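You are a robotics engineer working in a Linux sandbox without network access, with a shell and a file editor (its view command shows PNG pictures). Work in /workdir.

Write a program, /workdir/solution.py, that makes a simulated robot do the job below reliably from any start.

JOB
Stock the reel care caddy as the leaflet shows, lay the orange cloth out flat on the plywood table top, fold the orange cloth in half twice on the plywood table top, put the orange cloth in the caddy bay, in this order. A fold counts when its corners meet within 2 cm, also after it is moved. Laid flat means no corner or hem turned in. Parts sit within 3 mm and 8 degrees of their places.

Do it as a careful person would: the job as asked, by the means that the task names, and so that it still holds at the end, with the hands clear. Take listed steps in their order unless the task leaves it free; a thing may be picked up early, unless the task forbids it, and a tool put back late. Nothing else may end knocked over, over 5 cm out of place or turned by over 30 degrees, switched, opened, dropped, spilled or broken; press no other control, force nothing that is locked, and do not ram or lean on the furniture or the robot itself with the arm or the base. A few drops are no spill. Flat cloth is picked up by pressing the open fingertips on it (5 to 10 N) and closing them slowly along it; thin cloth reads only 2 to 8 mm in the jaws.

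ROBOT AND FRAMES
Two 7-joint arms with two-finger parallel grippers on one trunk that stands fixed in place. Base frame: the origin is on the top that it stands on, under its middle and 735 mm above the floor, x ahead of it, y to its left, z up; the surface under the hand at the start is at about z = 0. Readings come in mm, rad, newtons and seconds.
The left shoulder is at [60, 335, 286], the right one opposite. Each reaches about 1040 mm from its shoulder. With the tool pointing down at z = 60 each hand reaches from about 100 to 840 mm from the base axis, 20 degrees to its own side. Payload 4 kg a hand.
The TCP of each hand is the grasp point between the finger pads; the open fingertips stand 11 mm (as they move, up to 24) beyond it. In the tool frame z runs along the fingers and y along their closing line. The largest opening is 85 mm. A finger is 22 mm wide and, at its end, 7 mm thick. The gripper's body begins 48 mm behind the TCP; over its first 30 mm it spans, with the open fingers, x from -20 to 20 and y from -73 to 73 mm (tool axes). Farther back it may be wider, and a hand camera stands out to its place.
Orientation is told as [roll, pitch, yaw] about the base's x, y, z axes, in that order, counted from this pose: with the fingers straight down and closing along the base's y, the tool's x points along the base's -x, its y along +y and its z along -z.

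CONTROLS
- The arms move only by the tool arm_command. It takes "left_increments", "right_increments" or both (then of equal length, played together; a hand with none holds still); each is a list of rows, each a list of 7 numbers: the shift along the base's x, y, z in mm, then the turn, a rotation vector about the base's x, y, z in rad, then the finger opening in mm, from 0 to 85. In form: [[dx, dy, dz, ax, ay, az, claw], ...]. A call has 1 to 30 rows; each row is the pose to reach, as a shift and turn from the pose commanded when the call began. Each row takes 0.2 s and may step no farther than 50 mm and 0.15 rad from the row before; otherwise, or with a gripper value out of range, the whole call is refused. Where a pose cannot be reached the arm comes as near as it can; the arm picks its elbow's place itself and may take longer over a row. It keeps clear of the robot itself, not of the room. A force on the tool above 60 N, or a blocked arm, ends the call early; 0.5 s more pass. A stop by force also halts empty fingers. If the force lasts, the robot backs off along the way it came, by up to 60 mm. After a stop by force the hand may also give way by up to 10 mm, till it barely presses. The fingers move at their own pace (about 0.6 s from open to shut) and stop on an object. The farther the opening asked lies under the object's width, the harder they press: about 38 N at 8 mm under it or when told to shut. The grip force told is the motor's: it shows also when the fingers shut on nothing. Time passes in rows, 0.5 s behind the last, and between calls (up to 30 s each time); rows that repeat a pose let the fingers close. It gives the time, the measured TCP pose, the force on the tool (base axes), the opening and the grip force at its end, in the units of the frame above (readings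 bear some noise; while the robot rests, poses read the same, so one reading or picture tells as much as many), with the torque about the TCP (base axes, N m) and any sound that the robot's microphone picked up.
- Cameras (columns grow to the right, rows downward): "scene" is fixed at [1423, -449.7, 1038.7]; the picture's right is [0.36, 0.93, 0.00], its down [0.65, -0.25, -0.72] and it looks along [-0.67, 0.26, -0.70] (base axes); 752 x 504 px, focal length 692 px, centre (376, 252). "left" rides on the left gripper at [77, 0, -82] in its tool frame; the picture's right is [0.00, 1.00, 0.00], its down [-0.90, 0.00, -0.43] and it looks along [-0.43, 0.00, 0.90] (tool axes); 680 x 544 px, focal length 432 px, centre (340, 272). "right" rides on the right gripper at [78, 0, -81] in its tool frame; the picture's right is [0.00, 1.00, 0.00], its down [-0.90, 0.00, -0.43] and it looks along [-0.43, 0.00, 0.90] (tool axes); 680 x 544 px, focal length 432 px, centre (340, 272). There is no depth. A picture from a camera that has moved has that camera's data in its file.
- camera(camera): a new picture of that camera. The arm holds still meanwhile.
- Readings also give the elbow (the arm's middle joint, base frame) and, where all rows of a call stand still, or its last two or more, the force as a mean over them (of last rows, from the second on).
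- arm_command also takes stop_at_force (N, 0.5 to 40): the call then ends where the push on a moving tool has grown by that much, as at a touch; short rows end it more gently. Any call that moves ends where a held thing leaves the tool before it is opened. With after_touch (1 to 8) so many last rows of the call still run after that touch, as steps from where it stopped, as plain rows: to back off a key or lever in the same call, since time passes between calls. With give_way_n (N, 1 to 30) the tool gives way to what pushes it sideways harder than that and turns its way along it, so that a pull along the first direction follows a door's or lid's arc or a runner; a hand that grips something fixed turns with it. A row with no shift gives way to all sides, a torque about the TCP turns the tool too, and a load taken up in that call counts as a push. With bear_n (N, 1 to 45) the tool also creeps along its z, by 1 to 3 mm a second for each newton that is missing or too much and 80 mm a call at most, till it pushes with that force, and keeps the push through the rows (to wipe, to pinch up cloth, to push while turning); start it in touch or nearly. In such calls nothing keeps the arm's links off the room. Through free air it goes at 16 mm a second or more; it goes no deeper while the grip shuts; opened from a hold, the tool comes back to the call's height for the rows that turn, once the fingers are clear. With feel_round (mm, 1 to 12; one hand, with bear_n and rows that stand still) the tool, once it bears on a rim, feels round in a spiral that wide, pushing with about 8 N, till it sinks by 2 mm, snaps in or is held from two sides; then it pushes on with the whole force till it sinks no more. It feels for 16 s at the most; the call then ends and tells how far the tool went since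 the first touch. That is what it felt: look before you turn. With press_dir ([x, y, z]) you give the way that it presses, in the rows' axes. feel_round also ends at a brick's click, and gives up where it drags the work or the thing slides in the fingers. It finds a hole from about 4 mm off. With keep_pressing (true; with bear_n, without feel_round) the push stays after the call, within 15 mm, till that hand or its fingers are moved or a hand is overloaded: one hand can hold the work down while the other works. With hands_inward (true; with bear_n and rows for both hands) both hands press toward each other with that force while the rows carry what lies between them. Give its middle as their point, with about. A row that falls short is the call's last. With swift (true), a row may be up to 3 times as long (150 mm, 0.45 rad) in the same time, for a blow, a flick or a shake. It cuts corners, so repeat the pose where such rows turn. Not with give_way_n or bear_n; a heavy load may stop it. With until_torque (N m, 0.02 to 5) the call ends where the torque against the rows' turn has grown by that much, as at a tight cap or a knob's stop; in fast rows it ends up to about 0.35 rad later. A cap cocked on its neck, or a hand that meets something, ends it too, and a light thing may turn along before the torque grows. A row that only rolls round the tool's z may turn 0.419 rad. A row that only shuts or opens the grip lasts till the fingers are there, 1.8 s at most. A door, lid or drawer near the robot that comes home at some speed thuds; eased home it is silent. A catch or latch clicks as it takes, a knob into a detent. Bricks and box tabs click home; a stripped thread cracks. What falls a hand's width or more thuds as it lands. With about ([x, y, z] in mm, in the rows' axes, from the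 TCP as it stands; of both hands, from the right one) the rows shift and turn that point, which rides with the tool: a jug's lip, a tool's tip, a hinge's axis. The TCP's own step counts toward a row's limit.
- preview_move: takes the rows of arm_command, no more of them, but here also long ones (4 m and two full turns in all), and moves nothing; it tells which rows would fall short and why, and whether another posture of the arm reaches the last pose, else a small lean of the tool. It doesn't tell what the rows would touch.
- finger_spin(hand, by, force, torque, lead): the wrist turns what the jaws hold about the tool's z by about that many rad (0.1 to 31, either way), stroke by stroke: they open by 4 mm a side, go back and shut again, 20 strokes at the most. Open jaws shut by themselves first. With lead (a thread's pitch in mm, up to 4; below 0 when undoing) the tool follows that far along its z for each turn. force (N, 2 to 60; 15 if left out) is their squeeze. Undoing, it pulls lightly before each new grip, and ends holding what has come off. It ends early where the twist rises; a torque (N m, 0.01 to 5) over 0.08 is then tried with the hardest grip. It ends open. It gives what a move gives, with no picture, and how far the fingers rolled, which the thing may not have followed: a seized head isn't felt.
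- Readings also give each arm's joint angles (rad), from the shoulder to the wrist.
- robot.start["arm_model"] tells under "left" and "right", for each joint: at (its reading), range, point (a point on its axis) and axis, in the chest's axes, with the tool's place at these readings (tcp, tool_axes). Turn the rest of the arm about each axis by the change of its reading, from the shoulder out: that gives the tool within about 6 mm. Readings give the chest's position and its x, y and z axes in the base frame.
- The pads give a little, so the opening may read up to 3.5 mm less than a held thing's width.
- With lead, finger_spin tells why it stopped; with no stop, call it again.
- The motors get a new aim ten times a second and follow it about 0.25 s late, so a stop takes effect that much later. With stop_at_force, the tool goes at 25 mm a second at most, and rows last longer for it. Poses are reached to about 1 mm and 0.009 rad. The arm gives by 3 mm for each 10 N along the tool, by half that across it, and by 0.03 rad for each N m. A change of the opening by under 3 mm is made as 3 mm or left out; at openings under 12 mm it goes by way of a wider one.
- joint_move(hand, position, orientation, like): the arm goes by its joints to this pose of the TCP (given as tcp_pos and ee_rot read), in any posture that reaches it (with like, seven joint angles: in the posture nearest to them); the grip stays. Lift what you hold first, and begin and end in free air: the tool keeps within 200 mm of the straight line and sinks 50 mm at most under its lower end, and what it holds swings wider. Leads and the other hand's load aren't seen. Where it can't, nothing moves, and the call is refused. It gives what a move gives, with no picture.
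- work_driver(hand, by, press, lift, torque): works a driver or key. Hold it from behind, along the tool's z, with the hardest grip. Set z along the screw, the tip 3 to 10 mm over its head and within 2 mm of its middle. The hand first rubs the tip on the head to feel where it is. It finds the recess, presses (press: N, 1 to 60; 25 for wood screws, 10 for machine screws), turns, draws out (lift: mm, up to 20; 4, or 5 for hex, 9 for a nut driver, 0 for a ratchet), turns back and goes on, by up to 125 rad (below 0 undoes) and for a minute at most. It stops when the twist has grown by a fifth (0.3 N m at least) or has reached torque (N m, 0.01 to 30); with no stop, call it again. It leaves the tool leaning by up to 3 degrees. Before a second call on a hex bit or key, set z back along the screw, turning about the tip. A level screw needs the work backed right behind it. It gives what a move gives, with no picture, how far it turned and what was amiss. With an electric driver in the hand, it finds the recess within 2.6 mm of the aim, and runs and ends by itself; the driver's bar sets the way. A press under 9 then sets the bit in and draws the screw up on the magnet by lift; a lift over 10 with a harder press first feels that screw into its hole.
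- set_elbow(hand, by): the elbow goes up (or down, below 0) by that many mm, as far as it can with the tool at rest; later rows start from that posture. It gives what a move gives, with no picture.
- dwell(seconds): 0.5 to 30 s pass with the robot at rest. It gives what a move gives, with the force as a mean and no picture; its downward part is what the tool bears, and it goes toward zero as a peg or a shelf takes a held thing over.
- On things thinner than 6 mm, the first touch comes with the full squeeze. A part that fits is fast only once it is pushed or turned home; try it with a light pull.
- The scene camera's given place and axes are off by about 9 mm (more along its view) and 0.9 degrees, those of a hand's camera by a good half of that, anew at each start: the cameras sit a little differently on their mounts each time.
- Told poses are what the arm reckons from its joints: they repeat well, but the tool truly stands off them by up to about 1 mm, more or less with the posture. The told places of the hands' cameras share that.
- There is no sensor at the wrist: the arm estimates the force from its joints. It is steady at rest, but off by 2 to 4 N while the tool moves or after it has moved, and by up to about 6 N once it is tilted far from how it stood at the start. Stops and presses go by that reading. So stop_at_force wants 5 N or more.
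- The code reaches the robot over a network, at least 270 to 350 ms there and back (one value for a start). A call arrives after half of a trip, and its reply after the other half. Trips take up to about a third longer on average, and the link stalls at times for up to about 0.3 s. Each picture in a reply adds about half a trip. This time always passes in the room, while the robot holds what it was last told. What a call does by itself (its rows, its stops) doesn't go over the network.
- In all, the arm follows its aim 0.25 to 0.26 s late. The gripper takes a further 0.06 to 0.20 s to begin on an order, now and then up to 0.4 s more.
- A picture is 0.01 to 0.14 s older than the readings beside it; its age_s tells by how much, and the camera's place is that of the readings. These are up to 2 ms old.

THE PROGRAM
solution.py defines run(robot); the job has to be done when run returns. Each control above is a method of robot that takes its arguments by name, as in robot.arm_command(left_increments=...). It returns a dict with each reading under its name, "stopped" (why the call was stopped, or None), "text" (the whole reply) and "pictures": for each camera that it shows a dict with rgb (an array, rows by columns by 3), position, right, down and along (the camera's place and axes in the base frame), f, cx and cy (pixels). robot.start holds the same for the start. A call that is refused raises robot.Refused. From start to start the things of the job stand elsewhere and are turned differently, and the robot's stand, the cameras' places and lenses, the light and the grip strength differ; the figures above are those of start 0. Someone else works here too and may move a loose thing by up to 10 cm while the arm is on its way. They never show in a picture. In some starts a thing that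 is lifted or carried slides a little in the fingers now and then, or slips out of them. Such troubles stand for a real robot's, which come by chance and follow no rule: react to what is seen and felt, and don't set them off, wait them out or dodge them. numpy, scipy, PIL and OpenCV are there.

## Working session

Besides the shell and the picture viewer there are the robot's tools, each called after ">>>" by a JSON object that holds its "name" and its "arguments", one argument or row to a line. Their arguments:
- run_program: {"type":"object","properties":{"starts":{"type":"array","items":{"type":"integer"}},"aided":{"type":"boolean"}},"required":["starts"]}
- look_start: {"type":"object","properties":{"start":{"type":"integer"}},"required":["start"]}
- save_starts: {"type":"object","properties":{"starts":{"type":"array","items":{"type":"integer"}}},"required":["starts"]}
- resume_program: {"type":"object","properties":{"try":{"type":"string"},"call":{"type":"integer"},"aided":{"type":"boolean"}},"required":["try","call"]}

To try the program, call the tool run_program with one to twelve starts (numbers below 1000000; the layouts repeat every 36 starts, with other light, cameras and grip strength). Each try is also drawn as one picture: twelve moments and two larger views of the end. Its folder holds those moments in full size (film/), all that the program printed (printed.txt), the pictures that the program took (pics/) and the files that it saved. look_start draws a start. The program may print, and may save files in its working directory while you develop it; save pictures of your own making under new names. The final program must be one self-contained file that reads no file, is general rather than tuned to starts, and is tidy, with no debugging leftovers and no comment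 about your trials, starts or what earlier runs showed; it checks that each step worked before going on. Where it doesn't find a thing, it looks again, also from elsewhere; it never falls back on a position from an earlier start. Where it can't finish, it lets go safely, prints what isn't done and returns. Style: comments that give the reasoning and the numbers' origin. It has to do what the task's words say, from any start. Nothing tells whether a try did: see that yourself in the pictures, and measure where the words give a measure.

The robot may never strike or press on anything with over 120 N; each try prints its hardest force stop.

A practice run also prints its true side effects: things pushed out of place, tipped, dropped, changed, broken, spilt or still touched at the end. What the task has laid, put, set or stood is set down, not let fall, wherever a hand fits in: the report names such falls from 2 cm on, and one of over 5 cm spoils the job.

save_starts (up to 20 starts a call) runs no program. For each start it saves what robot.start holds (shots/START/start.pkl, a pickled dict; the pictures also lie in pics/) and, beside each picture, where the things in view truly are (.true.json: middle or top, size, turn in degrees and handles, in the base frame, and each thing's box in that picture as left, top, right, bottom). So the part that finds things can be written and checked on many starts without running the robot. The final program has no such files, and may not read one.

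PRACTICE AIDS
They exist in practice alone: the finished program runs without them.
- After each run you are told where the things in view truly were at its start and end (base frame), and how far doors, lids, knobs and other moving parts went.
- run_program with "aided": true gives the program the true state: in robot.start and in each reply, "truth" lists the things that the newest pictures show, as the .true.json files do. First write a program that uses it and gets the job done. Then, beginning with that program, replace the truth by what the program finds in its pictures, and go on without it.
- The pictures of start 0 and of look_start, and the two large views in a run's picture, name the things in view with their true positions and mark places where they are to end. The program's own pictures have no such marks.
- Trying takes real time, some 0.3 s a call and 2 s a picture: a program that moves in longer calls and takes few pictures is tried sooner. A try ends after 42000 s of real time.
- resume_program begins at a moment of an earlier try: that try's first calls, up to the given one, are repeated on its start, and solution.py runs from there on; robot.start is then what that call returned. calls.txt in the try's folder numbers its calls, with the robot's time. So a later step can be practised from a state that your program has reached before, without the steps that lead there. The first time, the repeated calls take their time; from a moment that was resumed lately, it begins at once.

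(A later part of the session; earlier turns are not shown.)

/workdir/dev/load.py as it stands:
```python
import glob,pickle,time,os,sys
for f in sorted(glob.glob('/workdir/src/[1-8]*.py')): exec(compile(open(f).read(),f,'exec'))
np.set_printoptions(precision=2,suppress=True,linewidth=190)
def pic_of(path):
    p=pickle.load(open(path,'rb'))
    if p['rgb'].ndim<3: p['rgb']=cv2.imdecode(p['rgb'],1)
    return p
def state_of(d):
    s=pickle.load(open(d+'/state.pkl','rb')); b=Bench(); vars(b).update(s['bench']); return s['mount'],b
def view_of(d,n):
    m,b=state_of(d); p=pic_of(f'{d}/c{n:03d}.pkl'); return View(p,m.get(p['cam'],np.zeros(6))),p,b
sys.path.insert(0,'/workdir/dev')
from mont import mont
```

View /workdir/tmp/v.jpg

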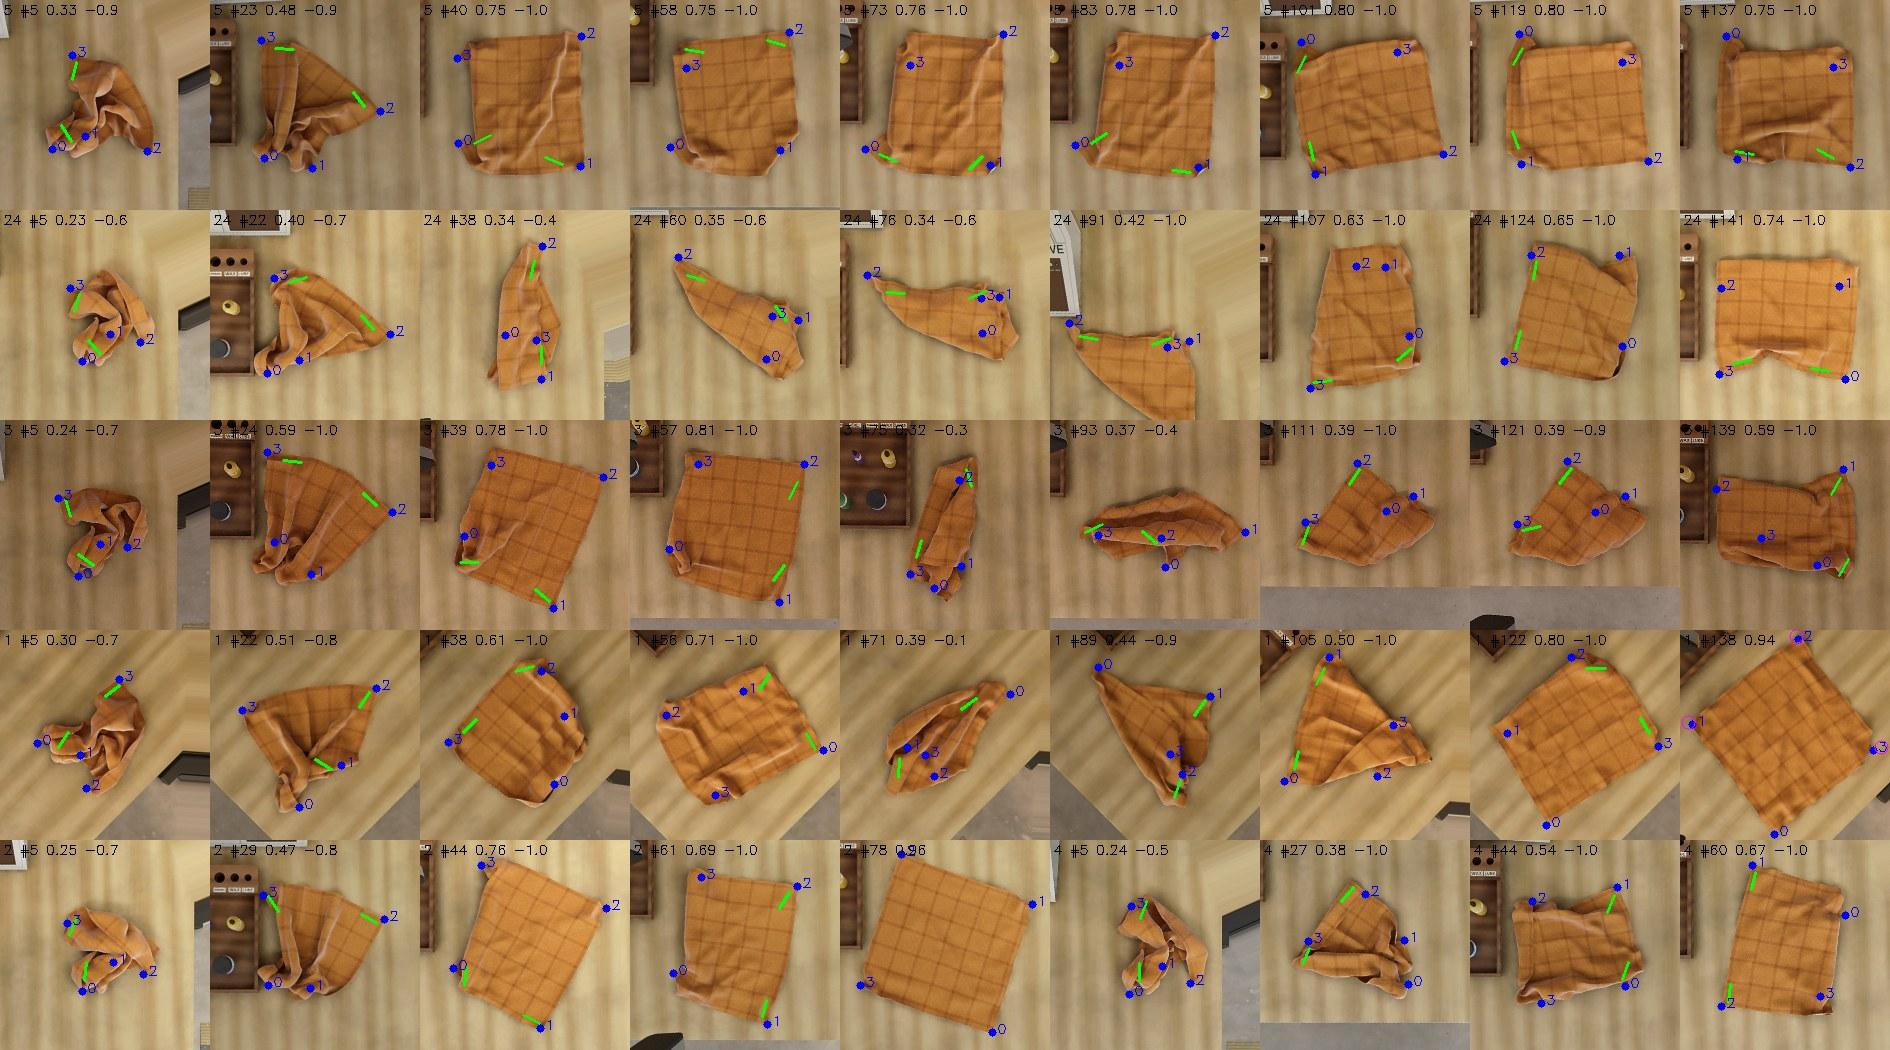

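```bash
cd /workdir; python3 dev/seq.py 6 300 033_start15:2-12 033_start31:1-4 033_start4:4-6 033_start1:8-11; for s in 4 31; do tail -22 runs/033_start$s/log.txt | grep -E '^  #' | tail -4 | cut -c1-250; done
```

```text
  #132 picture right
  #133 364s/3651r   | l [379.5 400.2 450.7] F[-1  0 -2] w84.7 g0 q3,5,6,7 [ 0.1 -0.   1.7  0.2] ez706 | r [ 691.7 -151.3  492.3] F[0 2 0] w84.7 g0 q3,5,6,7 [-0.1  0.1  1.5 -0. ] ez640
  #134 picture right
  #129 289s/1902r   | l [ 529.9 -282.1  130.5] F[ 0 -1 -1] w85.3 g0 q3,5,6,7 [-0.3  0.   1.1  1. ] ez465 | r [ 695.5 -436.3  140. ] F[0 0 0] w85.3 g0 q3,5,6,7 [-2.  -1.   1.4  1.8] ez478 TXT: left hand out of reach, approached as far as the arm can: 
  #130 290s/1906r   | l [ 529.9 -282.1  130.5] F[ 1 -1 -1] w85.3 g0 q3,5,6,7 [-0.3  0.   1.1  1. ] ez465 | r [ 695.5 -436.3  140. ] F[0 0 0] w85.3 g0 q3,5,6,7 [-2.  -1.   1.4  1.8] ez478 TXT: left hand out of reach, approached as far as the arm can: 
  #131 291s/1909r   | l [ 529.9 -282.2  130.5] F[ 1 -1 -1] w85.3 g0 q3,5,6,7 [-0.3  0.   1.1  1. ] ez465 | r [ 695.5 -436.3  140. ] F[0 0 0] w85.3 g0 q3,5,6,7 [-2.  -1.   1.4  1.8] ez478 TXT: left hand out of reach, approached as far as the arm can: 
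  #132 292s/1914r   | l [ 514.7 -270.1  141.2] F[ 1 -1  2] w85.3 g0 q3,5,6,7 [-0.3  0.   1.1  1. ] ez494 | r [ 676.5 -433.2  158.3] F[ 0  0 -2] w85.3 g0 q3,5,6,7 [-2.  -1.   1.4  1.7] ez494 TXT: left hand out of reach, approached as far as the arm ca
```

View /workdir/tmp/v.jpg

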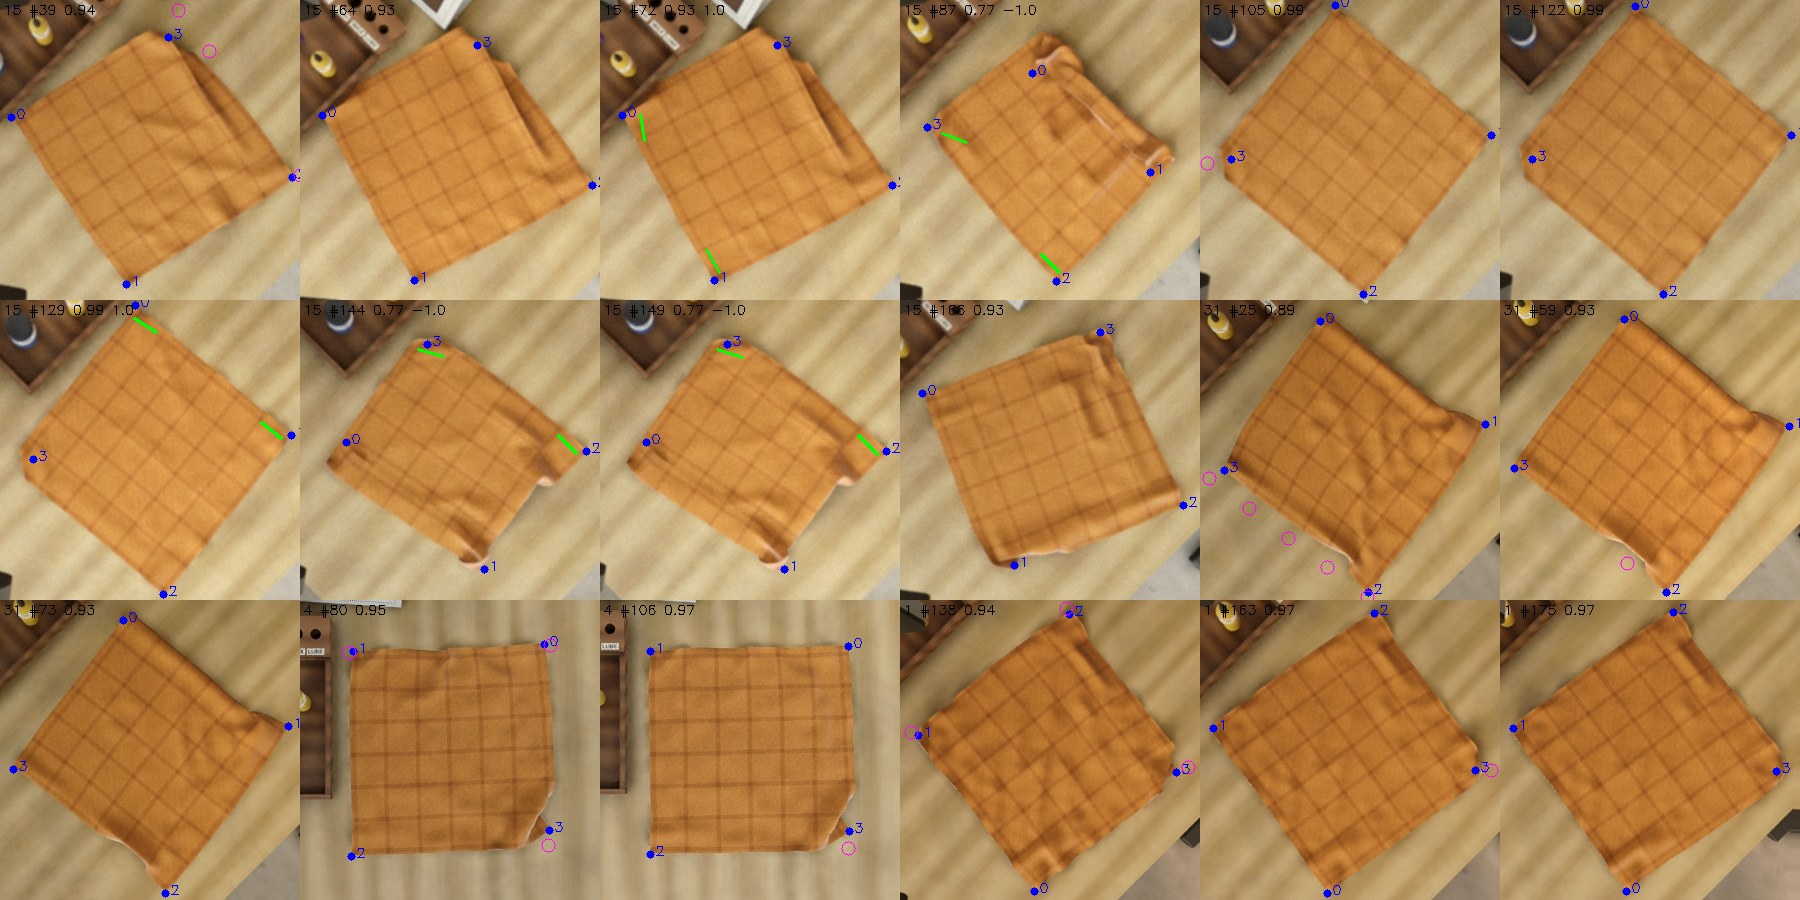

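```bash
cd /workdir; ls; wc -l src/* dev/hook.py dev/x7.py; cat src/10_head* src/20_view* src/25_arms*
```

```text
dev
pics
runs
shots
solution.py
src
start0
tmp
    71 src/10_head.py
    52 src/20_view.py
   173 src/25_arms.py
   136 src/30_caddy.py
   260 src/40_parts.py
   259 src/50_bench.py
   346 src/60_stock.py
   137 src/70_outline.py
   234 src/75_plan.py
   289 src/80_cloth.py
     6 src/90_run.py
    72 dev/hook.py
   108 dev/x7.py
  2143 total
"""Stock the reel care caddy, spread the orange cloth, fold it twice and lay it in the bay.

Lengths are in mm and angles in rad unless a name says degrees. Caddy coordinates are
(u, v, z): from the caddy's middle, u along the rack toward its smallest hole, v toward
the rack and the leaflet behind it, z up from the table.
"""
import functools
import itertools
from collections import namedtuple

import cv2
import numpy as np
from scipy.ndimage import (binary_fill_holes, distance_transform_edt, gaussian_filter1d,
                           map_coordinates, maximum_filter1d)
from scipy.optimize import least_squares, minimize
from scipy.spatial.transform import Rotation as Rot

UP = np.array([0.0, 0.0, 1.0])
HANDS = ("left", "right")


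class Trouble(Exception):
    """A step can't be finished; the text says what is missing."""


def unit(v):
    v = np.asarray(v, float)
    return v / np.maximum(np.linalg.norm(v, axis=-1, keepdims=True), 1e-9)


def dist(a, b):
    return float(np.linalg.norm(np.asarray(a, float) - np.asarray(b, float)))


def at(p, z):
    """The point over p at the height z."""
    return np.array([p[0], p[1], z], float)


def heading(v):
    return float(np.arctan2(v[1], v[0]))


def toward(angle):
    return np.array([np.cos(angle), np.sin(angle), 0.0])


def wrap(angle, period=2 * np.pi):
    return (angle + period / 2) % period - period / 2


def turn(angle):
    c, s = np.cos(angle), np.sin(angle)
    return np.array([[c, -s, 0.0], [s, c, 0.0], [0.0, 0.0, 1.0]])


def to_base(pose, points):
    """Points of a frame that lies at pose (x, y, yaw) on the table, in the base frame."""
    return np.asarray(points, float) @ turn(pose[2]).T + at(pose, 0)


def from_base(pose, points):
    return (np.asarray(points, float) - at(pose, 0)) @ turn(pose[2])


def grid(centre, half, step, z):
    """Level grid of points: rows run along y, columns along x."""
    x, y = np.meshgrid(*(np.arange(-h, h + step / 2, step) for h in half))
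    return np.stack([x + centre[0], y + centre[1], np.full(x.shape, float(z))], -1)


# ---------------------------------------------------------------------------- pictures

class View:
    """One picture of a hand camera. mount (shift, turn) corrects the camera's told place."""

    def __init__(self, picture, mount):
        self.rgb, self.f = picture["rgb"], picture["f"]
        self.middle = np.array([picture["cx"], picture["cy"]]) - 0.5
        axes = np.column_stack([picture[k] for k in ("right", "down", "along")])
        self.told = np.array(picture["position"], float), Rot.from_matrix(axes).as_matrix()
        self.place(mount)
        # In logarithms, light and colour cast are offsets and drop out of differences.
        self.log = np.log(cv2.GaussianBlur(self.rgb.astype(np.float32), (0, 0), 0.8) + 6)
        self.grey = self.log.mean(2)
        self.slopes = [cv2.Sobel(self.log, cv2.CV_32F, *order) / 8 for order in ((1, 0), (0, 1))]

    def place(self, mount):
        p, R = self.told
        self.p, self.R = p + R @ mount[:3], R @ Rot.from_rotvec(mount[3:]).as_matrix()
        return self

    def project(self, points):
        q = (np.asarray(points, float) - self.p) @ self.R
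        return self.middle + self.f * q[..., :2] / np.maximum(q[..., 2:], 1e-3)

    def on_level(self, pixels, z):
        """Where the rays through these pixels meet the level z."""
        flat = (np.asarray(pixels, float) - self.middle) / self.f
        ray = np.concatenate([flat, np.ones(flat.shape[:-1] + (1,))], -1) @ self.R.T
        return self.p + ray * (z - self.p[2]) / ray[..., 2:]

    def sees(self, pixels):
        """False outside the picture and behind the wide-open fingers and the palm."""
        u, v = pixels[..., 0], pixels[..., 1]
        height, width = self.grey.shape
        side, low = np.abs(u - self.middle[0]) / self.f, (v - self.middle[1]) / self.f
        fingers = (low > 0.07) & (side > 0.24) & (side < 0.43 + low) | (low > 0.58)
        return (u > 3) & (u < width - 4) & (v > 3) & (v < height - 4) & ~fingers

    def sample(self, image, pixels):
        flat = pixels.reshape(-1, 2).astype(np.float32)
        rows = np.resize(flat, (len(flat) // 1000 + 1, 1000, 2))   # remap wants a table
        out = cv2.remap(image, rows, None, cv2.INTER_LINEAR, borderMode=cv2.BORDER_REPLICATE)
        out = out.reshape((-1,) + image.shape[2:])[:len(flat)]
        return out.reshape(pixels.shape[:-1] + image.shape[2:])

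    def tones(self, reference):
        """Red over green, green over blue and brightness, each against a reference colour."""
        r, g, b = cv2.split(self.log - reference.astype(np.float32))
        return cv2.merge([r - g, g - b, (r + g + b) / 3])


# ---------------------------------------------------------------------------- the arms

# A pose is [x, y, z, facing, lean x, lean y, opening]: facing is the heading of the tool's
# x (the camera's side), lean the way and the angle that the fingers point off plumb.
SHOULDER = {"left": np.array([60.0, 335.0, 286.0]), "right": np.array([60.0, -335.0, 286.0])}
WRIST_BACK = 310.0      # from the TCP back to the wrist's centre, by the arm model
LONGEST = 712.0         # shoulder to wrist; the straight arm has 735 and is singular there
SHORTEST = 270.0        # the elbow's limit allows 243
CAMERA, CAMERA_PITCH = np.array([77.5, 0.0, -81.5]), 0.445
WIDE = 85.0
DOWN_AXES = np.diag([-1.0, 1.0, -1.0])   # the tool's axes at roll = pitch = yaw = 0


def pose_at(p, facing, lean=(0, 0), opening=WIDE):
    return np.array([p[0], p[1], p[2], facing, lean[0], lean[1], opening], float)


def changed(pose, z=None, opening=None, by=(0, 0, 0)):
    pose = pose + [*by, 0, 0, 0, 0]
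    pose[2] = pose[2] if z is None else z
    pose[6] = pose[6] if opening is None else opening
    return pose


def leaning(pose):
    return cv2.Rodrigues(np.array([pose[5], -pose[4], 0.0]))[0]


def axes_of(pose):
    c, s = np.cos(pose[3]), np.sin(pose[3])
    return leaning(pose) @ np.array([[c, s, 0.0], [s, -c, 0.0], [0.0, 0.0, -1.0]])


def tip_drop(pose):
    """How far the fingertips' lowest corner lies under the TCP; they advance as they close."""
    x, y, z = axes_of(pose)[2]
    return -z * (24 - 13 * (max(pose[6] - 10, 0) / 75) ** 2) + 11 * abs(x) + (pose[6] / 2 + 7) * abs(y)


def outward(hand, p):
    """Level direction from the hand's shoulder to the point."""
    return unit(at(p[:3] - SHOULDER[hand], 0))


def least_lean(hand, p, way):
    """The least lean toward way that keeps the wrist in reach (cosine rule); inf if none does."""
    d = p[:3] - SHOULDER[hand]
    need = (d @ d + WRIST_BACK ** 2 - LONGEST ** 2) / (2 * WRIST_BACK)
    most = np.hypot(d @ way, d[2])
    if need > most:
        return np.inf
    return max(0.0, np.arcsin(max(need / most, -1.0)) - np.arctan2(-d[2], d @ way))


def reaching(hand, pose):
    """The pose, leaning away from the shoulder by as much more as the arm needs to get there."""
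    way = outward(hand, pose)
    for extra in np.arange(0, 1.3, 0.02):
        tried = pose + [0, 0, 0, 0, *(extra * way[:2]), 0]
        if dist(pose[:3] - WRIST_BACK * axes_of(tried)[:, 2], SHOULDER[hand]) <= LONGEST + 0.5:
            break
    return tried


def unwound(hand, poses):
    """The poses with their facings counted from the far side: the last joint has its stop where
    the camera faces the shoulder, so the hand must never turn past there."""
    poses = np.array(poses)
    out = np.array([heading(outward(hand, pose)) for pose in poses])
    poses[:, 3] = out + wrap(poses[:, 3] - out)
    return poses


def overlook(hand, spot, height):
    """A pose whose camera sees the spot from that height, as nearly from above as it can."""
    way = outward(hand, at(spot, 0))
    for back in sorted(range(-200, 600, 20), key=lambda b: abs(b - height / 10)):
        # Aiming 0.13 rad short puts the spot in the half of the picture free of fingers.
        pose = pose_at((0, 0, 0), heading(way),
                       way * (CAMERA_PITCH + np.arctan2(back, height) - 0.13))
        pose[:3] = at(spot, height) - back * way - axes_of(pose) @ CAMERA
        arm = pose[:3] - WRIST_BACK * axes_of(pose)[:, 2] - SHOULDER[hand]
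        if np.linalg.norm(arm) <= LONGEST and arm @ way > 160:   # not over the first joint
            return pose
    return None


def parking(hand):
    return pose_at((380, np.sign(SHOULDER[hand][1]) * 400, 450), 0)


class Rig:
    """Both arms and their cameras, moved by absolute poses."""

    def __init__(self, robot):
        self.robot, self.read = robot, robot.start
        self.opening = dict.fromkeys(HANDS, WIDE)
        self.mount = {hand: np.zeros(6) for hand in HANDS}

    def width(self, hand):
        return self.read[hand + "_gripper_width"]

    def force(self, hand):
        return np.array(self.read[hand + "_force"], float)

    def pose(self, hand):
        R = Rot.from_euler("xyz", self.read[hand + "_ee_rot"]).as_matrix() @ DOWN_AXES
        lean = unit(R[:2, 2]) * np.arccos(np.clip(-R[2, 2], -1, 1))
        pose = pose_at(self.read[hand + "_tcp_pos"], 0, lean, self.opening[hand])
        pose[3] = heading(leaning(pose).T @ R[:, 0])
        return pose

    def note(self, reply):
        self.read = {**self.read, **reply}
        return reply["stopped"]

    def move(self, ways, step=45.0, **options):
        """Pass through each hand's poses, in step with the other; gives why it stopped."""
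        # One more row at the end lets the arm come to rest before it is read.
        knots = {hand: unwound(hand, [self.pose(hand), *way, way[-1]]) for hand, way in ways.items()}
        counts = 1
        for knot in knots.values():
            change = np.diff(knot, axis=0)
            angle = np.abs(change[:, 3]) + np.linalg.norm(change[:, 4:6], axis=1)
            shift = np.linalg.norm(change[:, :3], axis=1)
            counts = np.maximum(counts, np.ceil(np.maximum(shift / step, angle / 0.13)))
        rows = {hand: [changed(a + (b - a) * (k + 1) / n, opening=b[6])
                       for a, b, n in zip(knot, knot[1:], counts) for k in range(int(n))]
                for hand, knot in knots.items()}
        for first in range(0, int(counts.sum()), 30):
            call, openings = {}, dict(self.opening)
            for hand, poses in rows.items():
                now, poses = self.pose(hand), poses[first:first + 30]
                call[hand + "_increments"] = [
                    [*(pose[:3] - now[:3]).tolist(),
                     *Rot.from_matrix(axes_of(pose) @ axes_of(now).T).as_rotvec().tolist(),
                     float(pose[6])] for pose in poses]
                self.opening[hand] = poses[-1][6]
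            try:
                stopped = self.note(self.robot.arm_command(**call, **options))
            except self.robot.Refused as refusal:   # the call before has fallen short
                self.opening = openings
                return str(refusal)
            if stopped:
                return stopped
        return None

    def go(self, hand, *poses, **options):
        return self.move({hand: poses}, **options)

    def feel_down(self, hand, pose, force):
        """Go to the pose till something is touched; True if it was reached."""
        # The force is reckoned from the joints and jumps at times: a real touch stops it twice.
        return not (self.go(hand, pose, stop_at_force=force)
                    and (self.force(hand)[2] > 5 or self.go(hand, pose, stop_at_force=force)))

    def unwind(self, hand):
        """Park by the joints, with the elbow up and the wrist in the middle of its range."""
        pose = parking(hand)
        angles = Rot.from_matrix(axes_of(pose) @ DOWN_AXES).as_euler("xyz")
        self.note(self.robot.joint_move(hand=hand, position=pose[:3].tolist(),
                                        orientation=angles.tolist(),
                                        like=[0, 0.3, 0, 1.3, 0, 1.4, 0]))

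    def wait(self, seconds):
        self.note(self.robot.dwell(seconds=seconds))

    def look(self, hand):
        reply = self.robot.camera(camera=hand)
        self.note(reply)
        return View(reply["pictures"][hand], self.mount[hand])
```

```bash
cd /workdir; cat src/70_outline* src/75_plan*
```

```text
# -------------------------------------------------------------------- seeing the cloth

SIDE = 310.0            # the cloth's side, measured as it lies flat

# A point of the outline: the way into the cloth there, and how much it is like a true corner.
Corner = namedtuple("Corner", "point inward score")


def fit_line(points):
    """Middle, direction (from the first point to the last) and scatter of the points."""
    middle = points.mean(0)
    _, spread, axes = np.linalg.svd(points - middle, full_matrices=False)
    return (middle, axes[0] * np.sign(axes[0] @ (points[-1] - points[0])),
            spread[1] / np.sqrt(len(points)))


def crossing(a, b):
    """Where two level lines, each (point, direction, ...), meet."""
    return a[0] + a[1] * np.cross(b[0] - a[0], b[1])[2] / (np.cross(a[1], b[1])[2] + 1e-9)


def border_of(quad, count):
    return np.concatenate([np.linspace(a, b, count, endpoint=False)
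                           for a, b in zip(quad, np.roll(quad, -1, 0))])


class Outline:
    """The cloth as it lies, seen from above at one cell a millimetre."""

    def __init__(self, cells, mask, whole):
        self.origin, self.whole, self.area = cells[0, 0], whole, float(mask.sum())
        self.centre = cells[mask].mean(0)
        self.depth = distance_transform_edt(mask) - distance_transform_edt(~mask)
        border = cv2.findContours(mask.astype(np.uint8), cv2.RETR_EXTERNAL,
                                  cv2.CHAIN_APPROX_NONE)[0][0][::-1, 0]
        border = gaussian_filter1d(cells[border[:, 1], border[:, 0]], 1.5, axis=0, mode="wrap")
        length = np.cumsum(np.linalg.norm(border - np.roll(border, 1, 0), axis=1))
        steps = np.arange(length[0], length[-1], 1.0)
        # Counterclockwise, a point each millimetre.
        self.border = np.column_stack([np.interp(steps, length, c) for c in border.T])

    def inside(self, points):
        """How far the points lie inside the outline."""
        index = (points - self.origin)[..., 1::-1]
        return map_coordinates(self.depth, index.reshape(-1, 2).T, order=1,
                               mode="nearest").reshape(index.shape[:-1])

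    def corners(self):
        """The outline's tips. A true corner is sharp and square, between straight hems; or it
        ends a narrow point of bunched cloth, while a fold makes a wide one."""
        border, found = self.border, []
        before, after = (unit(s * (np.roll(border, -s * 22, 0) - border)) for s in (-1, 1))
        bend = np.arctan2(np.cross(before, after)[:, 2], (before * after).sum(1))
        for i in np.flatnonzero((bend > 0.45) & (bend == maximum_filter1d(bend, 45, mode="wrap"))):
            a, b = (fit_line(border.take(i + s * np.arange(5, 38), 0, mode="wrap")) for s in (-1, 1))
            misfit = [np.arcsin(a[1] @ b[1]) / 0.3, max(a[2], b[2]) / 1.5,
                      dist(crossing(a, b), border[i]) / 8]
            arms = unit(border.take([i - 70, i + 70], 0, mode="wrap") - border[i])
            spread = np.arctan2(np.cross(arms[1], arms[0])[2], arms[0] @ arms[1]) % (2 * np.pi)
            found.append(Corner(border[i], unit(a[1] + b[1]),
                                1 / (1 + np.square(misfit).sum()) - 0.35 * (spread - np.pi / 2)))
        return found

    def quad(self):
        """The four-cornered figure that fits the outline, counterclockwise."""
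        box = cv2.boxPoints(cv2.minAreaRect(self.border[:, :2].astype(np.float32)))
        quad = np.array([at(p, self.origin[2]) for p in box])
        for _ in range(2):
            lines = []
            for a, b in zip(quad, np.roll(quad, -1, 0)):
                marks = np.linspace(a, b, 50)[4:-4]
                nearest = np.linalg.norm(marks[:, None] - self.border, axis=2).argmin(1)
                lines.append(fit_line(self.border[nearest]))
            quad = np.array([crossing(lines[k - 1], lines[k]) for k in range(4)])
        return quad

    def square(self, front):
        """The corners that the cloth would have if all of it lay flat; None if it is far from
        that. If it is too short, the hem toward front is taken to be the one turned in."""
        quad = self.quad()
        quad = np.roll(quad, -np.argmax((quad + np.roll(quad, -1, 0)) @ front), 0)
        for near, far in ((0, 3), (1, 2)):
            if SIDE - 60 < dist(quad[near], quad[far]) < SIDE - 16:
                quad[near] = quad[far] + unit(quad[near] - quad[far]) * (SIDE - 4)
        sides = np.linalg.norm(quad - np.roll(quad, -1, 0), axis=1)
        askew = abs(dist(quad[0], quad[2]) - dist(quad[1], quad[3]))
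        return quad if np.abs(sides - SIDE).max() < 16 and askew < 45 else None

    def lack_at(self, point):
        """From the outline out to the point; nothing if the cloth covers it."""
        nearest = self.border[np.linalg.norm(self.border - point, axis=1).argmin()]
        return (point - nearest) * (self.inside(point) < 0)

    def excess(self, long, short):
        """By how much the outline is longer, wider and more askew than a rectangle of that size."""
        quad = self.quad()
        sides = np.linalg.norm(quad - np.roll(quad, -1, 0), axis=1)
        sides = np.roll(sides, int(sides[::2].sum() < sides[1::2].sum()))
        return np.append(sides - [long, short] * 2, (dist(quad[0], quad[2]) - dist(quad[1], quad[3])) / 2)


def box_corners(low, high):
    return np.array(list(itertools.product(*zip(low, high))), float)


def see_cloth(view, bench, hand, centre):
    """The largest patch on the table that is much redder than the plywood, or None."""
    cells = grid(centre, (400, 400), 1.0, 2.0)
    pixels = view.project(cells)

    def behind(box):
        covered = np.zeros(view.grey.shape, np.float32)
        hull = view.project(to_base(bench.caddy[hand], box_corners(box[0] - 2, box[1] + 2)))
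        cv2.fillConvexPoly(covered, cv2.convexHull(hull.clip(-9999, 9999).astype(np.int32)), 1.0)
        return view.sample(covered, pixels) > 0.5

    room, seen, caddy = bench.room_at(cells), view.sees(pixels), behind(WALLS)
    table = seen & (room > 10) & ~caddy
    if table.sum() < 20000:
        return None
    tones = view.sample(view.tones(bench.white[hand]), pixels)
    red, yellow, _ = np.moveaxis(tones - np.percentile(tones[table], 25, axis=0), -1, 0)
    # The cloth is 0.33 redder than the plywood; its border is half way up. The caddy's wood is
    # as red, but only 0.15 yellower where the cloth is 0.45.
    mask = ((red > 0.18) & seen & ~behind(RACK)
            & np.where(caddy, cv2.GaussianBlur(yellow, (0, 0), 1.5) > 0.32, room > -30))
    mask = cv2.morphologyEx(mask.astype(np.uint8), cv2.MORPH_OPEN, np.ones((3, 3), np.uint8))
    labels = cv2.connectedComponents(mask, connectivity=4)[1]
    mask = binary_fill_holes(labels == np.bincount(labels[(mask > 0) & ((room > 0) | caddy)],
                                                   minlength=2).argmax())
    if not 0.08 < mask.sum() / SIDE ** 2 < 1.5:
        return None
    rim = cv2.dilate(mask.astype(np.uint8), np.ones((5, 5), np.uint8)) > 0
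    whole = seen[rim].all() and not (rim[[0, -1]].any() or rim[:, [0, -1]].any())
    return Outline(cells, mask, whole)


# ------------------------------------------------------------- planning with the cloth

# One way to hang the cloth and lay it down: the opening of the pinches and the span between
# them, what hangs under the fingertips, the size in which it comes to lie, and how far it is
# dragged to pull it straight. A pinch takes half its opening up into the jaws. Two layers only
# buckle together over the widest opening; with less, the lower one slips.
Drape = namedtuple("Drape", "opening span hang length width drag")
SPREAD = Drape(40.0, 200.0, 295.0, SIDE, SIDE, 60.0)
FIRST_FOLD = Drape(40.0, 266.0, 138.0, SIDE / 2, SIDE, 80.0)
SECOND_FOLD = Drape(WIDE, 108.0, 120.0, SIDE / 2, SIDE / 2, 80.0)
CARRY = Drape(WIDE, 0.0, 100.0, SIDE / 2, SIDE / 2, 40.0)

# Where the held line comes to rest: its middle, its heading, and the way the cloth trails.
Lane = namedtuple("Lane", "middle heading trail")
Spot = namedtuple("Spot", "cost point closing")


def fingertip(pose):
    """The spot that the shut fingers pinch: of leaning ones it is toward their lower edge."""
    x, _, z = axes_of(pose).T
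    return pose[:3] + 24 * z - 8 * np.clip(x[2] / 0.15, -1, 1) * x


def tips_at(point, facing, lean, opening=0.0):
    pose = pose_at(point, facing, lean, opening)
    return changed(pose, by=point - fingertip(pose))


def touching(point, facing, lean, opening):
    """The pose whose fingertips just touch one layer of cloth there."""
    pose = tips_at(point, facing, lean, opening)
    return changed(pose, z=point[2] + 1 + tip_drop(pose))


def workable(bench, poses, margin=8):
    return (all(can_take(hand, pose) and bench.clearance(hand, pose) > margin
                for hand, pose in poses.items()) and (len(poses) < 2 or gap_between(poses) > 6))


def cheapest(options, count=None):
    return sorted(options, key=lambda option: option[0])[:count]


def pinch_poses(bench, hand, spots, opening):
    """(cost, pose) of pinches there. Both fingertips must touch, so they lean only sideways."""
    options = []
    for (cost, point, closing), side in itertools.product(spots, (-1, 1)):
        facing = closing + side * np.pi / 2
        twist = abs(wrap(facing - heading(outward(hand, point))))
        floors = floor_under(bench.frame(), point + np.outer([-1, 0, 1], toward(closing)) * (opening / 2 + 14))
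        if twist < 2 and dist(point[:2], SHOULDER[hand][:2]) < 940 and floors.max() == floors.min() < RACK_Z:
            for lean in np.radians(np.arange(-42, 43, 7)):
                pose = touching(at(point, floors[0]), facing, toward(facing) * lean, opening)
                # Bench.clearance takes the bay as filled to the brim.
                if workable(bench, {hand: changed(pose, by=UP * RACK_Z * (floors[0] > 0))}, 4):
                    options.append((cost + 3 * lean ** 2 + 0.03 * twist ** 2, pose))
    return cheapest(options)


def pinch_pairs(bench, ends, opening):
    """(cost, poses by hand), cheapest first, for a hand at one of the spots of each end."""
    pairs = []
    for order in (ends, ends[::-1]):
        left, right = (pinch_poses(bench, *job, opening)[:16] for job in zip(HANDS, order))
        pairs += [(a[0] + b[0], dict(zip(HANDS, (a[1], b[1])))) for a in left for b in right]
    return (pair for pair in cheapest(pairs) if gap_between(pair[1]) > 12)


def corner_spots(outline, corner, partner, offset):
    """Pinches that far from the tip along its hem, with both fingertips on the cloth."""
    hem = max((turn(side * np.pi / 4) @ corner.inward for side in (-1, 1)),
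              key=lambda hem: hem @ (partner - corner.point))
    wanted = corner.point + hem * offset
    points, spots = grid(wanted, (45, 45), 3, 0).reshape(-1, 3), []
    for turned in np.radians(np.arange(-90, 90, 22.5)):
        closing = heading(hem) + turned
        pads = np.array([toward(closing) * s * (SPREAD.opening / 2 + 5)
                         + toward(closing + np.pi / 2) * t for s in (-1, 0, 1) for t in (-10, 10)])
        good = points[(outline.inside(points[:, None] + pads) > 2).all(1)]
        if len(good):
            away = np.linalg.norm(good - wanted, axis=1)
            # A ridge along the hem would leave the hem creased under; one across it doesn't.
            spots.append(Spot(away.min() / 30 + 2 * abs(turned), good[away.argmin()], closing))
    return spots


def fold_pinches(bench, quad, drape, count=1):
    """Pinch pairs at both ends of a line that halves the longer sides, closing across it."""
    pairs = []
    for k in (0, 1):
        a, b, c, d = np.roll(quad, k, 0)
        if dist(a, b) > 0.75 * dist(b, c):
            ends = (a + b) / 2, (c + d) / 2
            inset = unit(ends[1] - ends[0]) * (drape.width - drape.span) / 2
            spots = [[Spot(0, point, heading(inset) + np.pi / 2)]
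                     for point in (ends[0] + inset, ends[1] - inset)]
            pairs += itertools.islice((pair for pair in itertools.islice(pinch_pairs(
                bench, spots, drape.opening), 6) if Hold(pair[1]).lifts(bench, drape)), count)
    return cheapest(pairs)


def laid_quad(lane, drape):
    return np.array([lane.middle + toward(lane.heading) * a * drape.width / 2
                     + lane.trail * (drape.hang - b * drape.length)
                     for a, b in ((-1, 1), (1, 1), (1, 0), (-1, 0))])


def laying(lane, drape):
    """Where the pinches' middle passes: down a slope, so the hem trails from its first touch."""
    hang, drag = drape.hang, drape.drag
    return [lane.middle + lane.trail * back + UP * up for back, up in
            ((hang + drag + 20, hang + 28), (hang + drag / 2 - 10, hang - 22), (drag / 2 + 25, 40),
             (15, 18), (0, 14))]


class Hold:
    """The hands on the cloth as one rigid frame: it turns as a whole, so nothing is twisted."""

    def __init__(self, poses):
        self.hands = list(poses)
        tips = np.array([fingertip(pose) for pose in poses.values()])
        self.middle, self.span = at(tips.mean(0), 0), dist(tips[0, :2], tips[-1, :2])
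        self.heading = heading(tips[-1] - tips[0]) if self.span else poses[self.hands[0]][3]
        self.facings = [pose[3] - self.heading for pose in poses.values()]

    def poses(self, middle, angle):
        """The hands' poses with the pinches' middle there and their line at that heading. They
        lean no more than they must, for reach and to keep clear of each other."""
        for apart in np.arange(0, 0.9, 0.08):
            poses = {}
            for hand, side, facing in zip(self.hands, (-1, 1), self.facings):
                point = middle + toward(angle) * side * self.span / 2
                for extra in np.arange(0, 1.6, 0.05):
                    pose = tips_at(point, angle + facing,
                                   outward(hand, point) * extra - toward(angle) * side * apart)
                    if dist(pose[:3] - WRIST_BACK * axes_of(pose)[:, 2], SHOULDER[hand]) <= LONGEST:
                        break
                poses[hand] = pose
            if len(poses) < 2 or gap_between(poses) > 12:
                break
        return poses

    def lifts(self, bench, drape):
        return workable(bench, self.poses(at(self.middle, drape.hang + 43), self.heading), 4)

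    def way_to(self, bench, lane, drape):
        """The (middle, heading) places from the pinches up, over and down the lane; or None."""
        down = laying(lane, drape)
        # With one hand it may turn either way round; two hands never change sides.
        last = self.heading + wrap(lane.heading - self.heading)
        over = [(self.middle + at(down[0] - self.middle, 0) * t, self.heading + (last - self.heading) * t)
                for t in np.linspace(0, 1, 7)]

        def brushes(places):
            return bench.over_tall_things(np.array([p + toward(angle) * drape.width * t for p, angle in places
                                                    for t in np.linspace(-0.5, 0.5, 7)]))

        z = down[0][2] + 15 + TALLEST * brushes(over[1:])
        way = ([(at(self.middle, up), self.heading) for up in (40, z / 2)]
               + [(at(p, z), angle) for p, angle in over] + [(p, last) for p in down])
        checks = [way[k] for k in (-1, -5, -4, 5, 2)] + [(at(down[-1], 150), last)]   # and to leave
        if brushes(way[-5:-3]) or not all(workable(bench, self.poses(*place), 4) for place in checks):
            return None
        return way


def bay_lanes(bench):
    """Along the rack, so that the hem comes down 20 mm inside one end wall and is dragged off it."""
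    caddy = bench.frame()
    for side, turned in itertools.product((-1, 1), (-np.pi / 2, np.pi / 2)):
        u = side * (BAY_HALF[0] - 20 - (CARRY.hang + CARRY.drag + 20))
        yield Lane(to_base(caddy, (u, BAY_MIDDLE[1] - 3, BAY_Z)), caddy[2] + turned, side * toward(caddy[2]))


def carry_plans(bench, quad, trail, lanes):
    """(cost, poses, lane, way) to take the folded cloth by its last fold, with one finger behind
    it on the table, and lay it in one of the lanes."""
    a, b = sorted(quad, key=lambda corner: corner @ trail)[:2]
    across = np.cross(unit(at(b - a, 0)), UP)
    across *= np.sign(across @ trail)
    spot, plans = Spot(0, (a + b) / 2 + across * (CARRY.opening / 2 - 8), heading(across)), []
    for hand in HANDS:
        for (cost, pose), lane in itertools.product(pinch_poses(bench, hand, [spot], CARRY.opening)[:2], lanes):
            hold = Hold({hand: pose})
            way = hold.way_to(bench, lane, CARRY)
            turns_over = (across @ toward(hold.heading + np.pi / 2)) * (lane.trail @ toward(lane.heading + np.pi / 2)) < 0
            if way:
                plans.append((cost + 0.1 * abs(wrap(lane.heading - hold.heading)) + V["carry_flip"] * turns_over, {hand: pose}, lane, way))
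    return cheapest(plans)


class Lanes:
    """The places where cloth can be laid in one way, best first. then(lane) is the cost of
    taking it up from there for the next step."""

    def __init__(self, bench, drape, then):
        self.bench, self.drape, self.then = bench, drape, functools.cache(lambda k: then(self.all[k][1]))
        middles = bench.cells[::4, ::4].reshape(-1, 3)
        middles, self.all = middles[bench.cloth_room(middles) > 25], []
        # From the left hand's pinch to the right hand's is the base's -y, give or take 105 degrees.
        for angle, side in itertools.product(np.radians(np.arange(-195, 16, 15)), (-1, 1)):
            trail = np.cross(UP, toward(angle)) * side
            quad = laid_quad(Lane(0, angle, trail), drape)
            # The hem comes down farther back and is dragged to its place.
            room, landing = (bench.cloth_room(middles[:, None] + border_of(quad, 5) + trail * back).min(1)
                             for back in (0, drape.drag - 20))
            cost = np.maximum(60 - np.minimum(room, landing + 15), 0) / 20 + 100 * (room < 28) + 100 * (landing < 15)
            for hand, end in zip(HANDS, (-0.5, 0.5)):
                # With the fingers plumb an arm reaches 720 mm; in the air it may lean for more.
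                for back, easy in ((0, 700), (drape.hang + drape.drag, 820)):
                    point = middles + toward(angle) * end * drape.span + trail * back
                    reach = np.linalg.norm((point - SHOULDER[hand])[:, :2], axis=1)
                    cost += (np.maximum(np.maximum(reach - easy, 430 - reach), 0) / 130) ** 2
                cost += (np.linalg.norm((middles + quad.mean(0) - SHOULDER[hand])[:, :2], axis=1) / 800) ** 4
            self.all += [(cost[k], Lane(middles[k], angle, trail)) for k in np.argsort(cost)[:8] if cost[k] < 15]
        self.all = cheapest(self.all)

    def best(self, hold, extra=lambda lane: 0):
        """(cost, lane, way) of the best one that these hands can follow; extra is a further cost."""
        best = np.inf, None, None
        for cost, k in cheapest((cost + 0.25 * abs(wrap(lane.heading - hold.heading)) + extra(lane), k)
                                for k, (cost, lane) in enumerate(self.all)):
            if cost > best[0] - 0.3:
                break
            way = hold.way_to(self.bench, self.all[k][1], self.drape)
            if way and cost + self.then(k) < best[0]:
                best = cost + self.then(k), self.all[k][1], way
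        return best


def least_cost(options):
    return options[0][0] if options else 6.0
```

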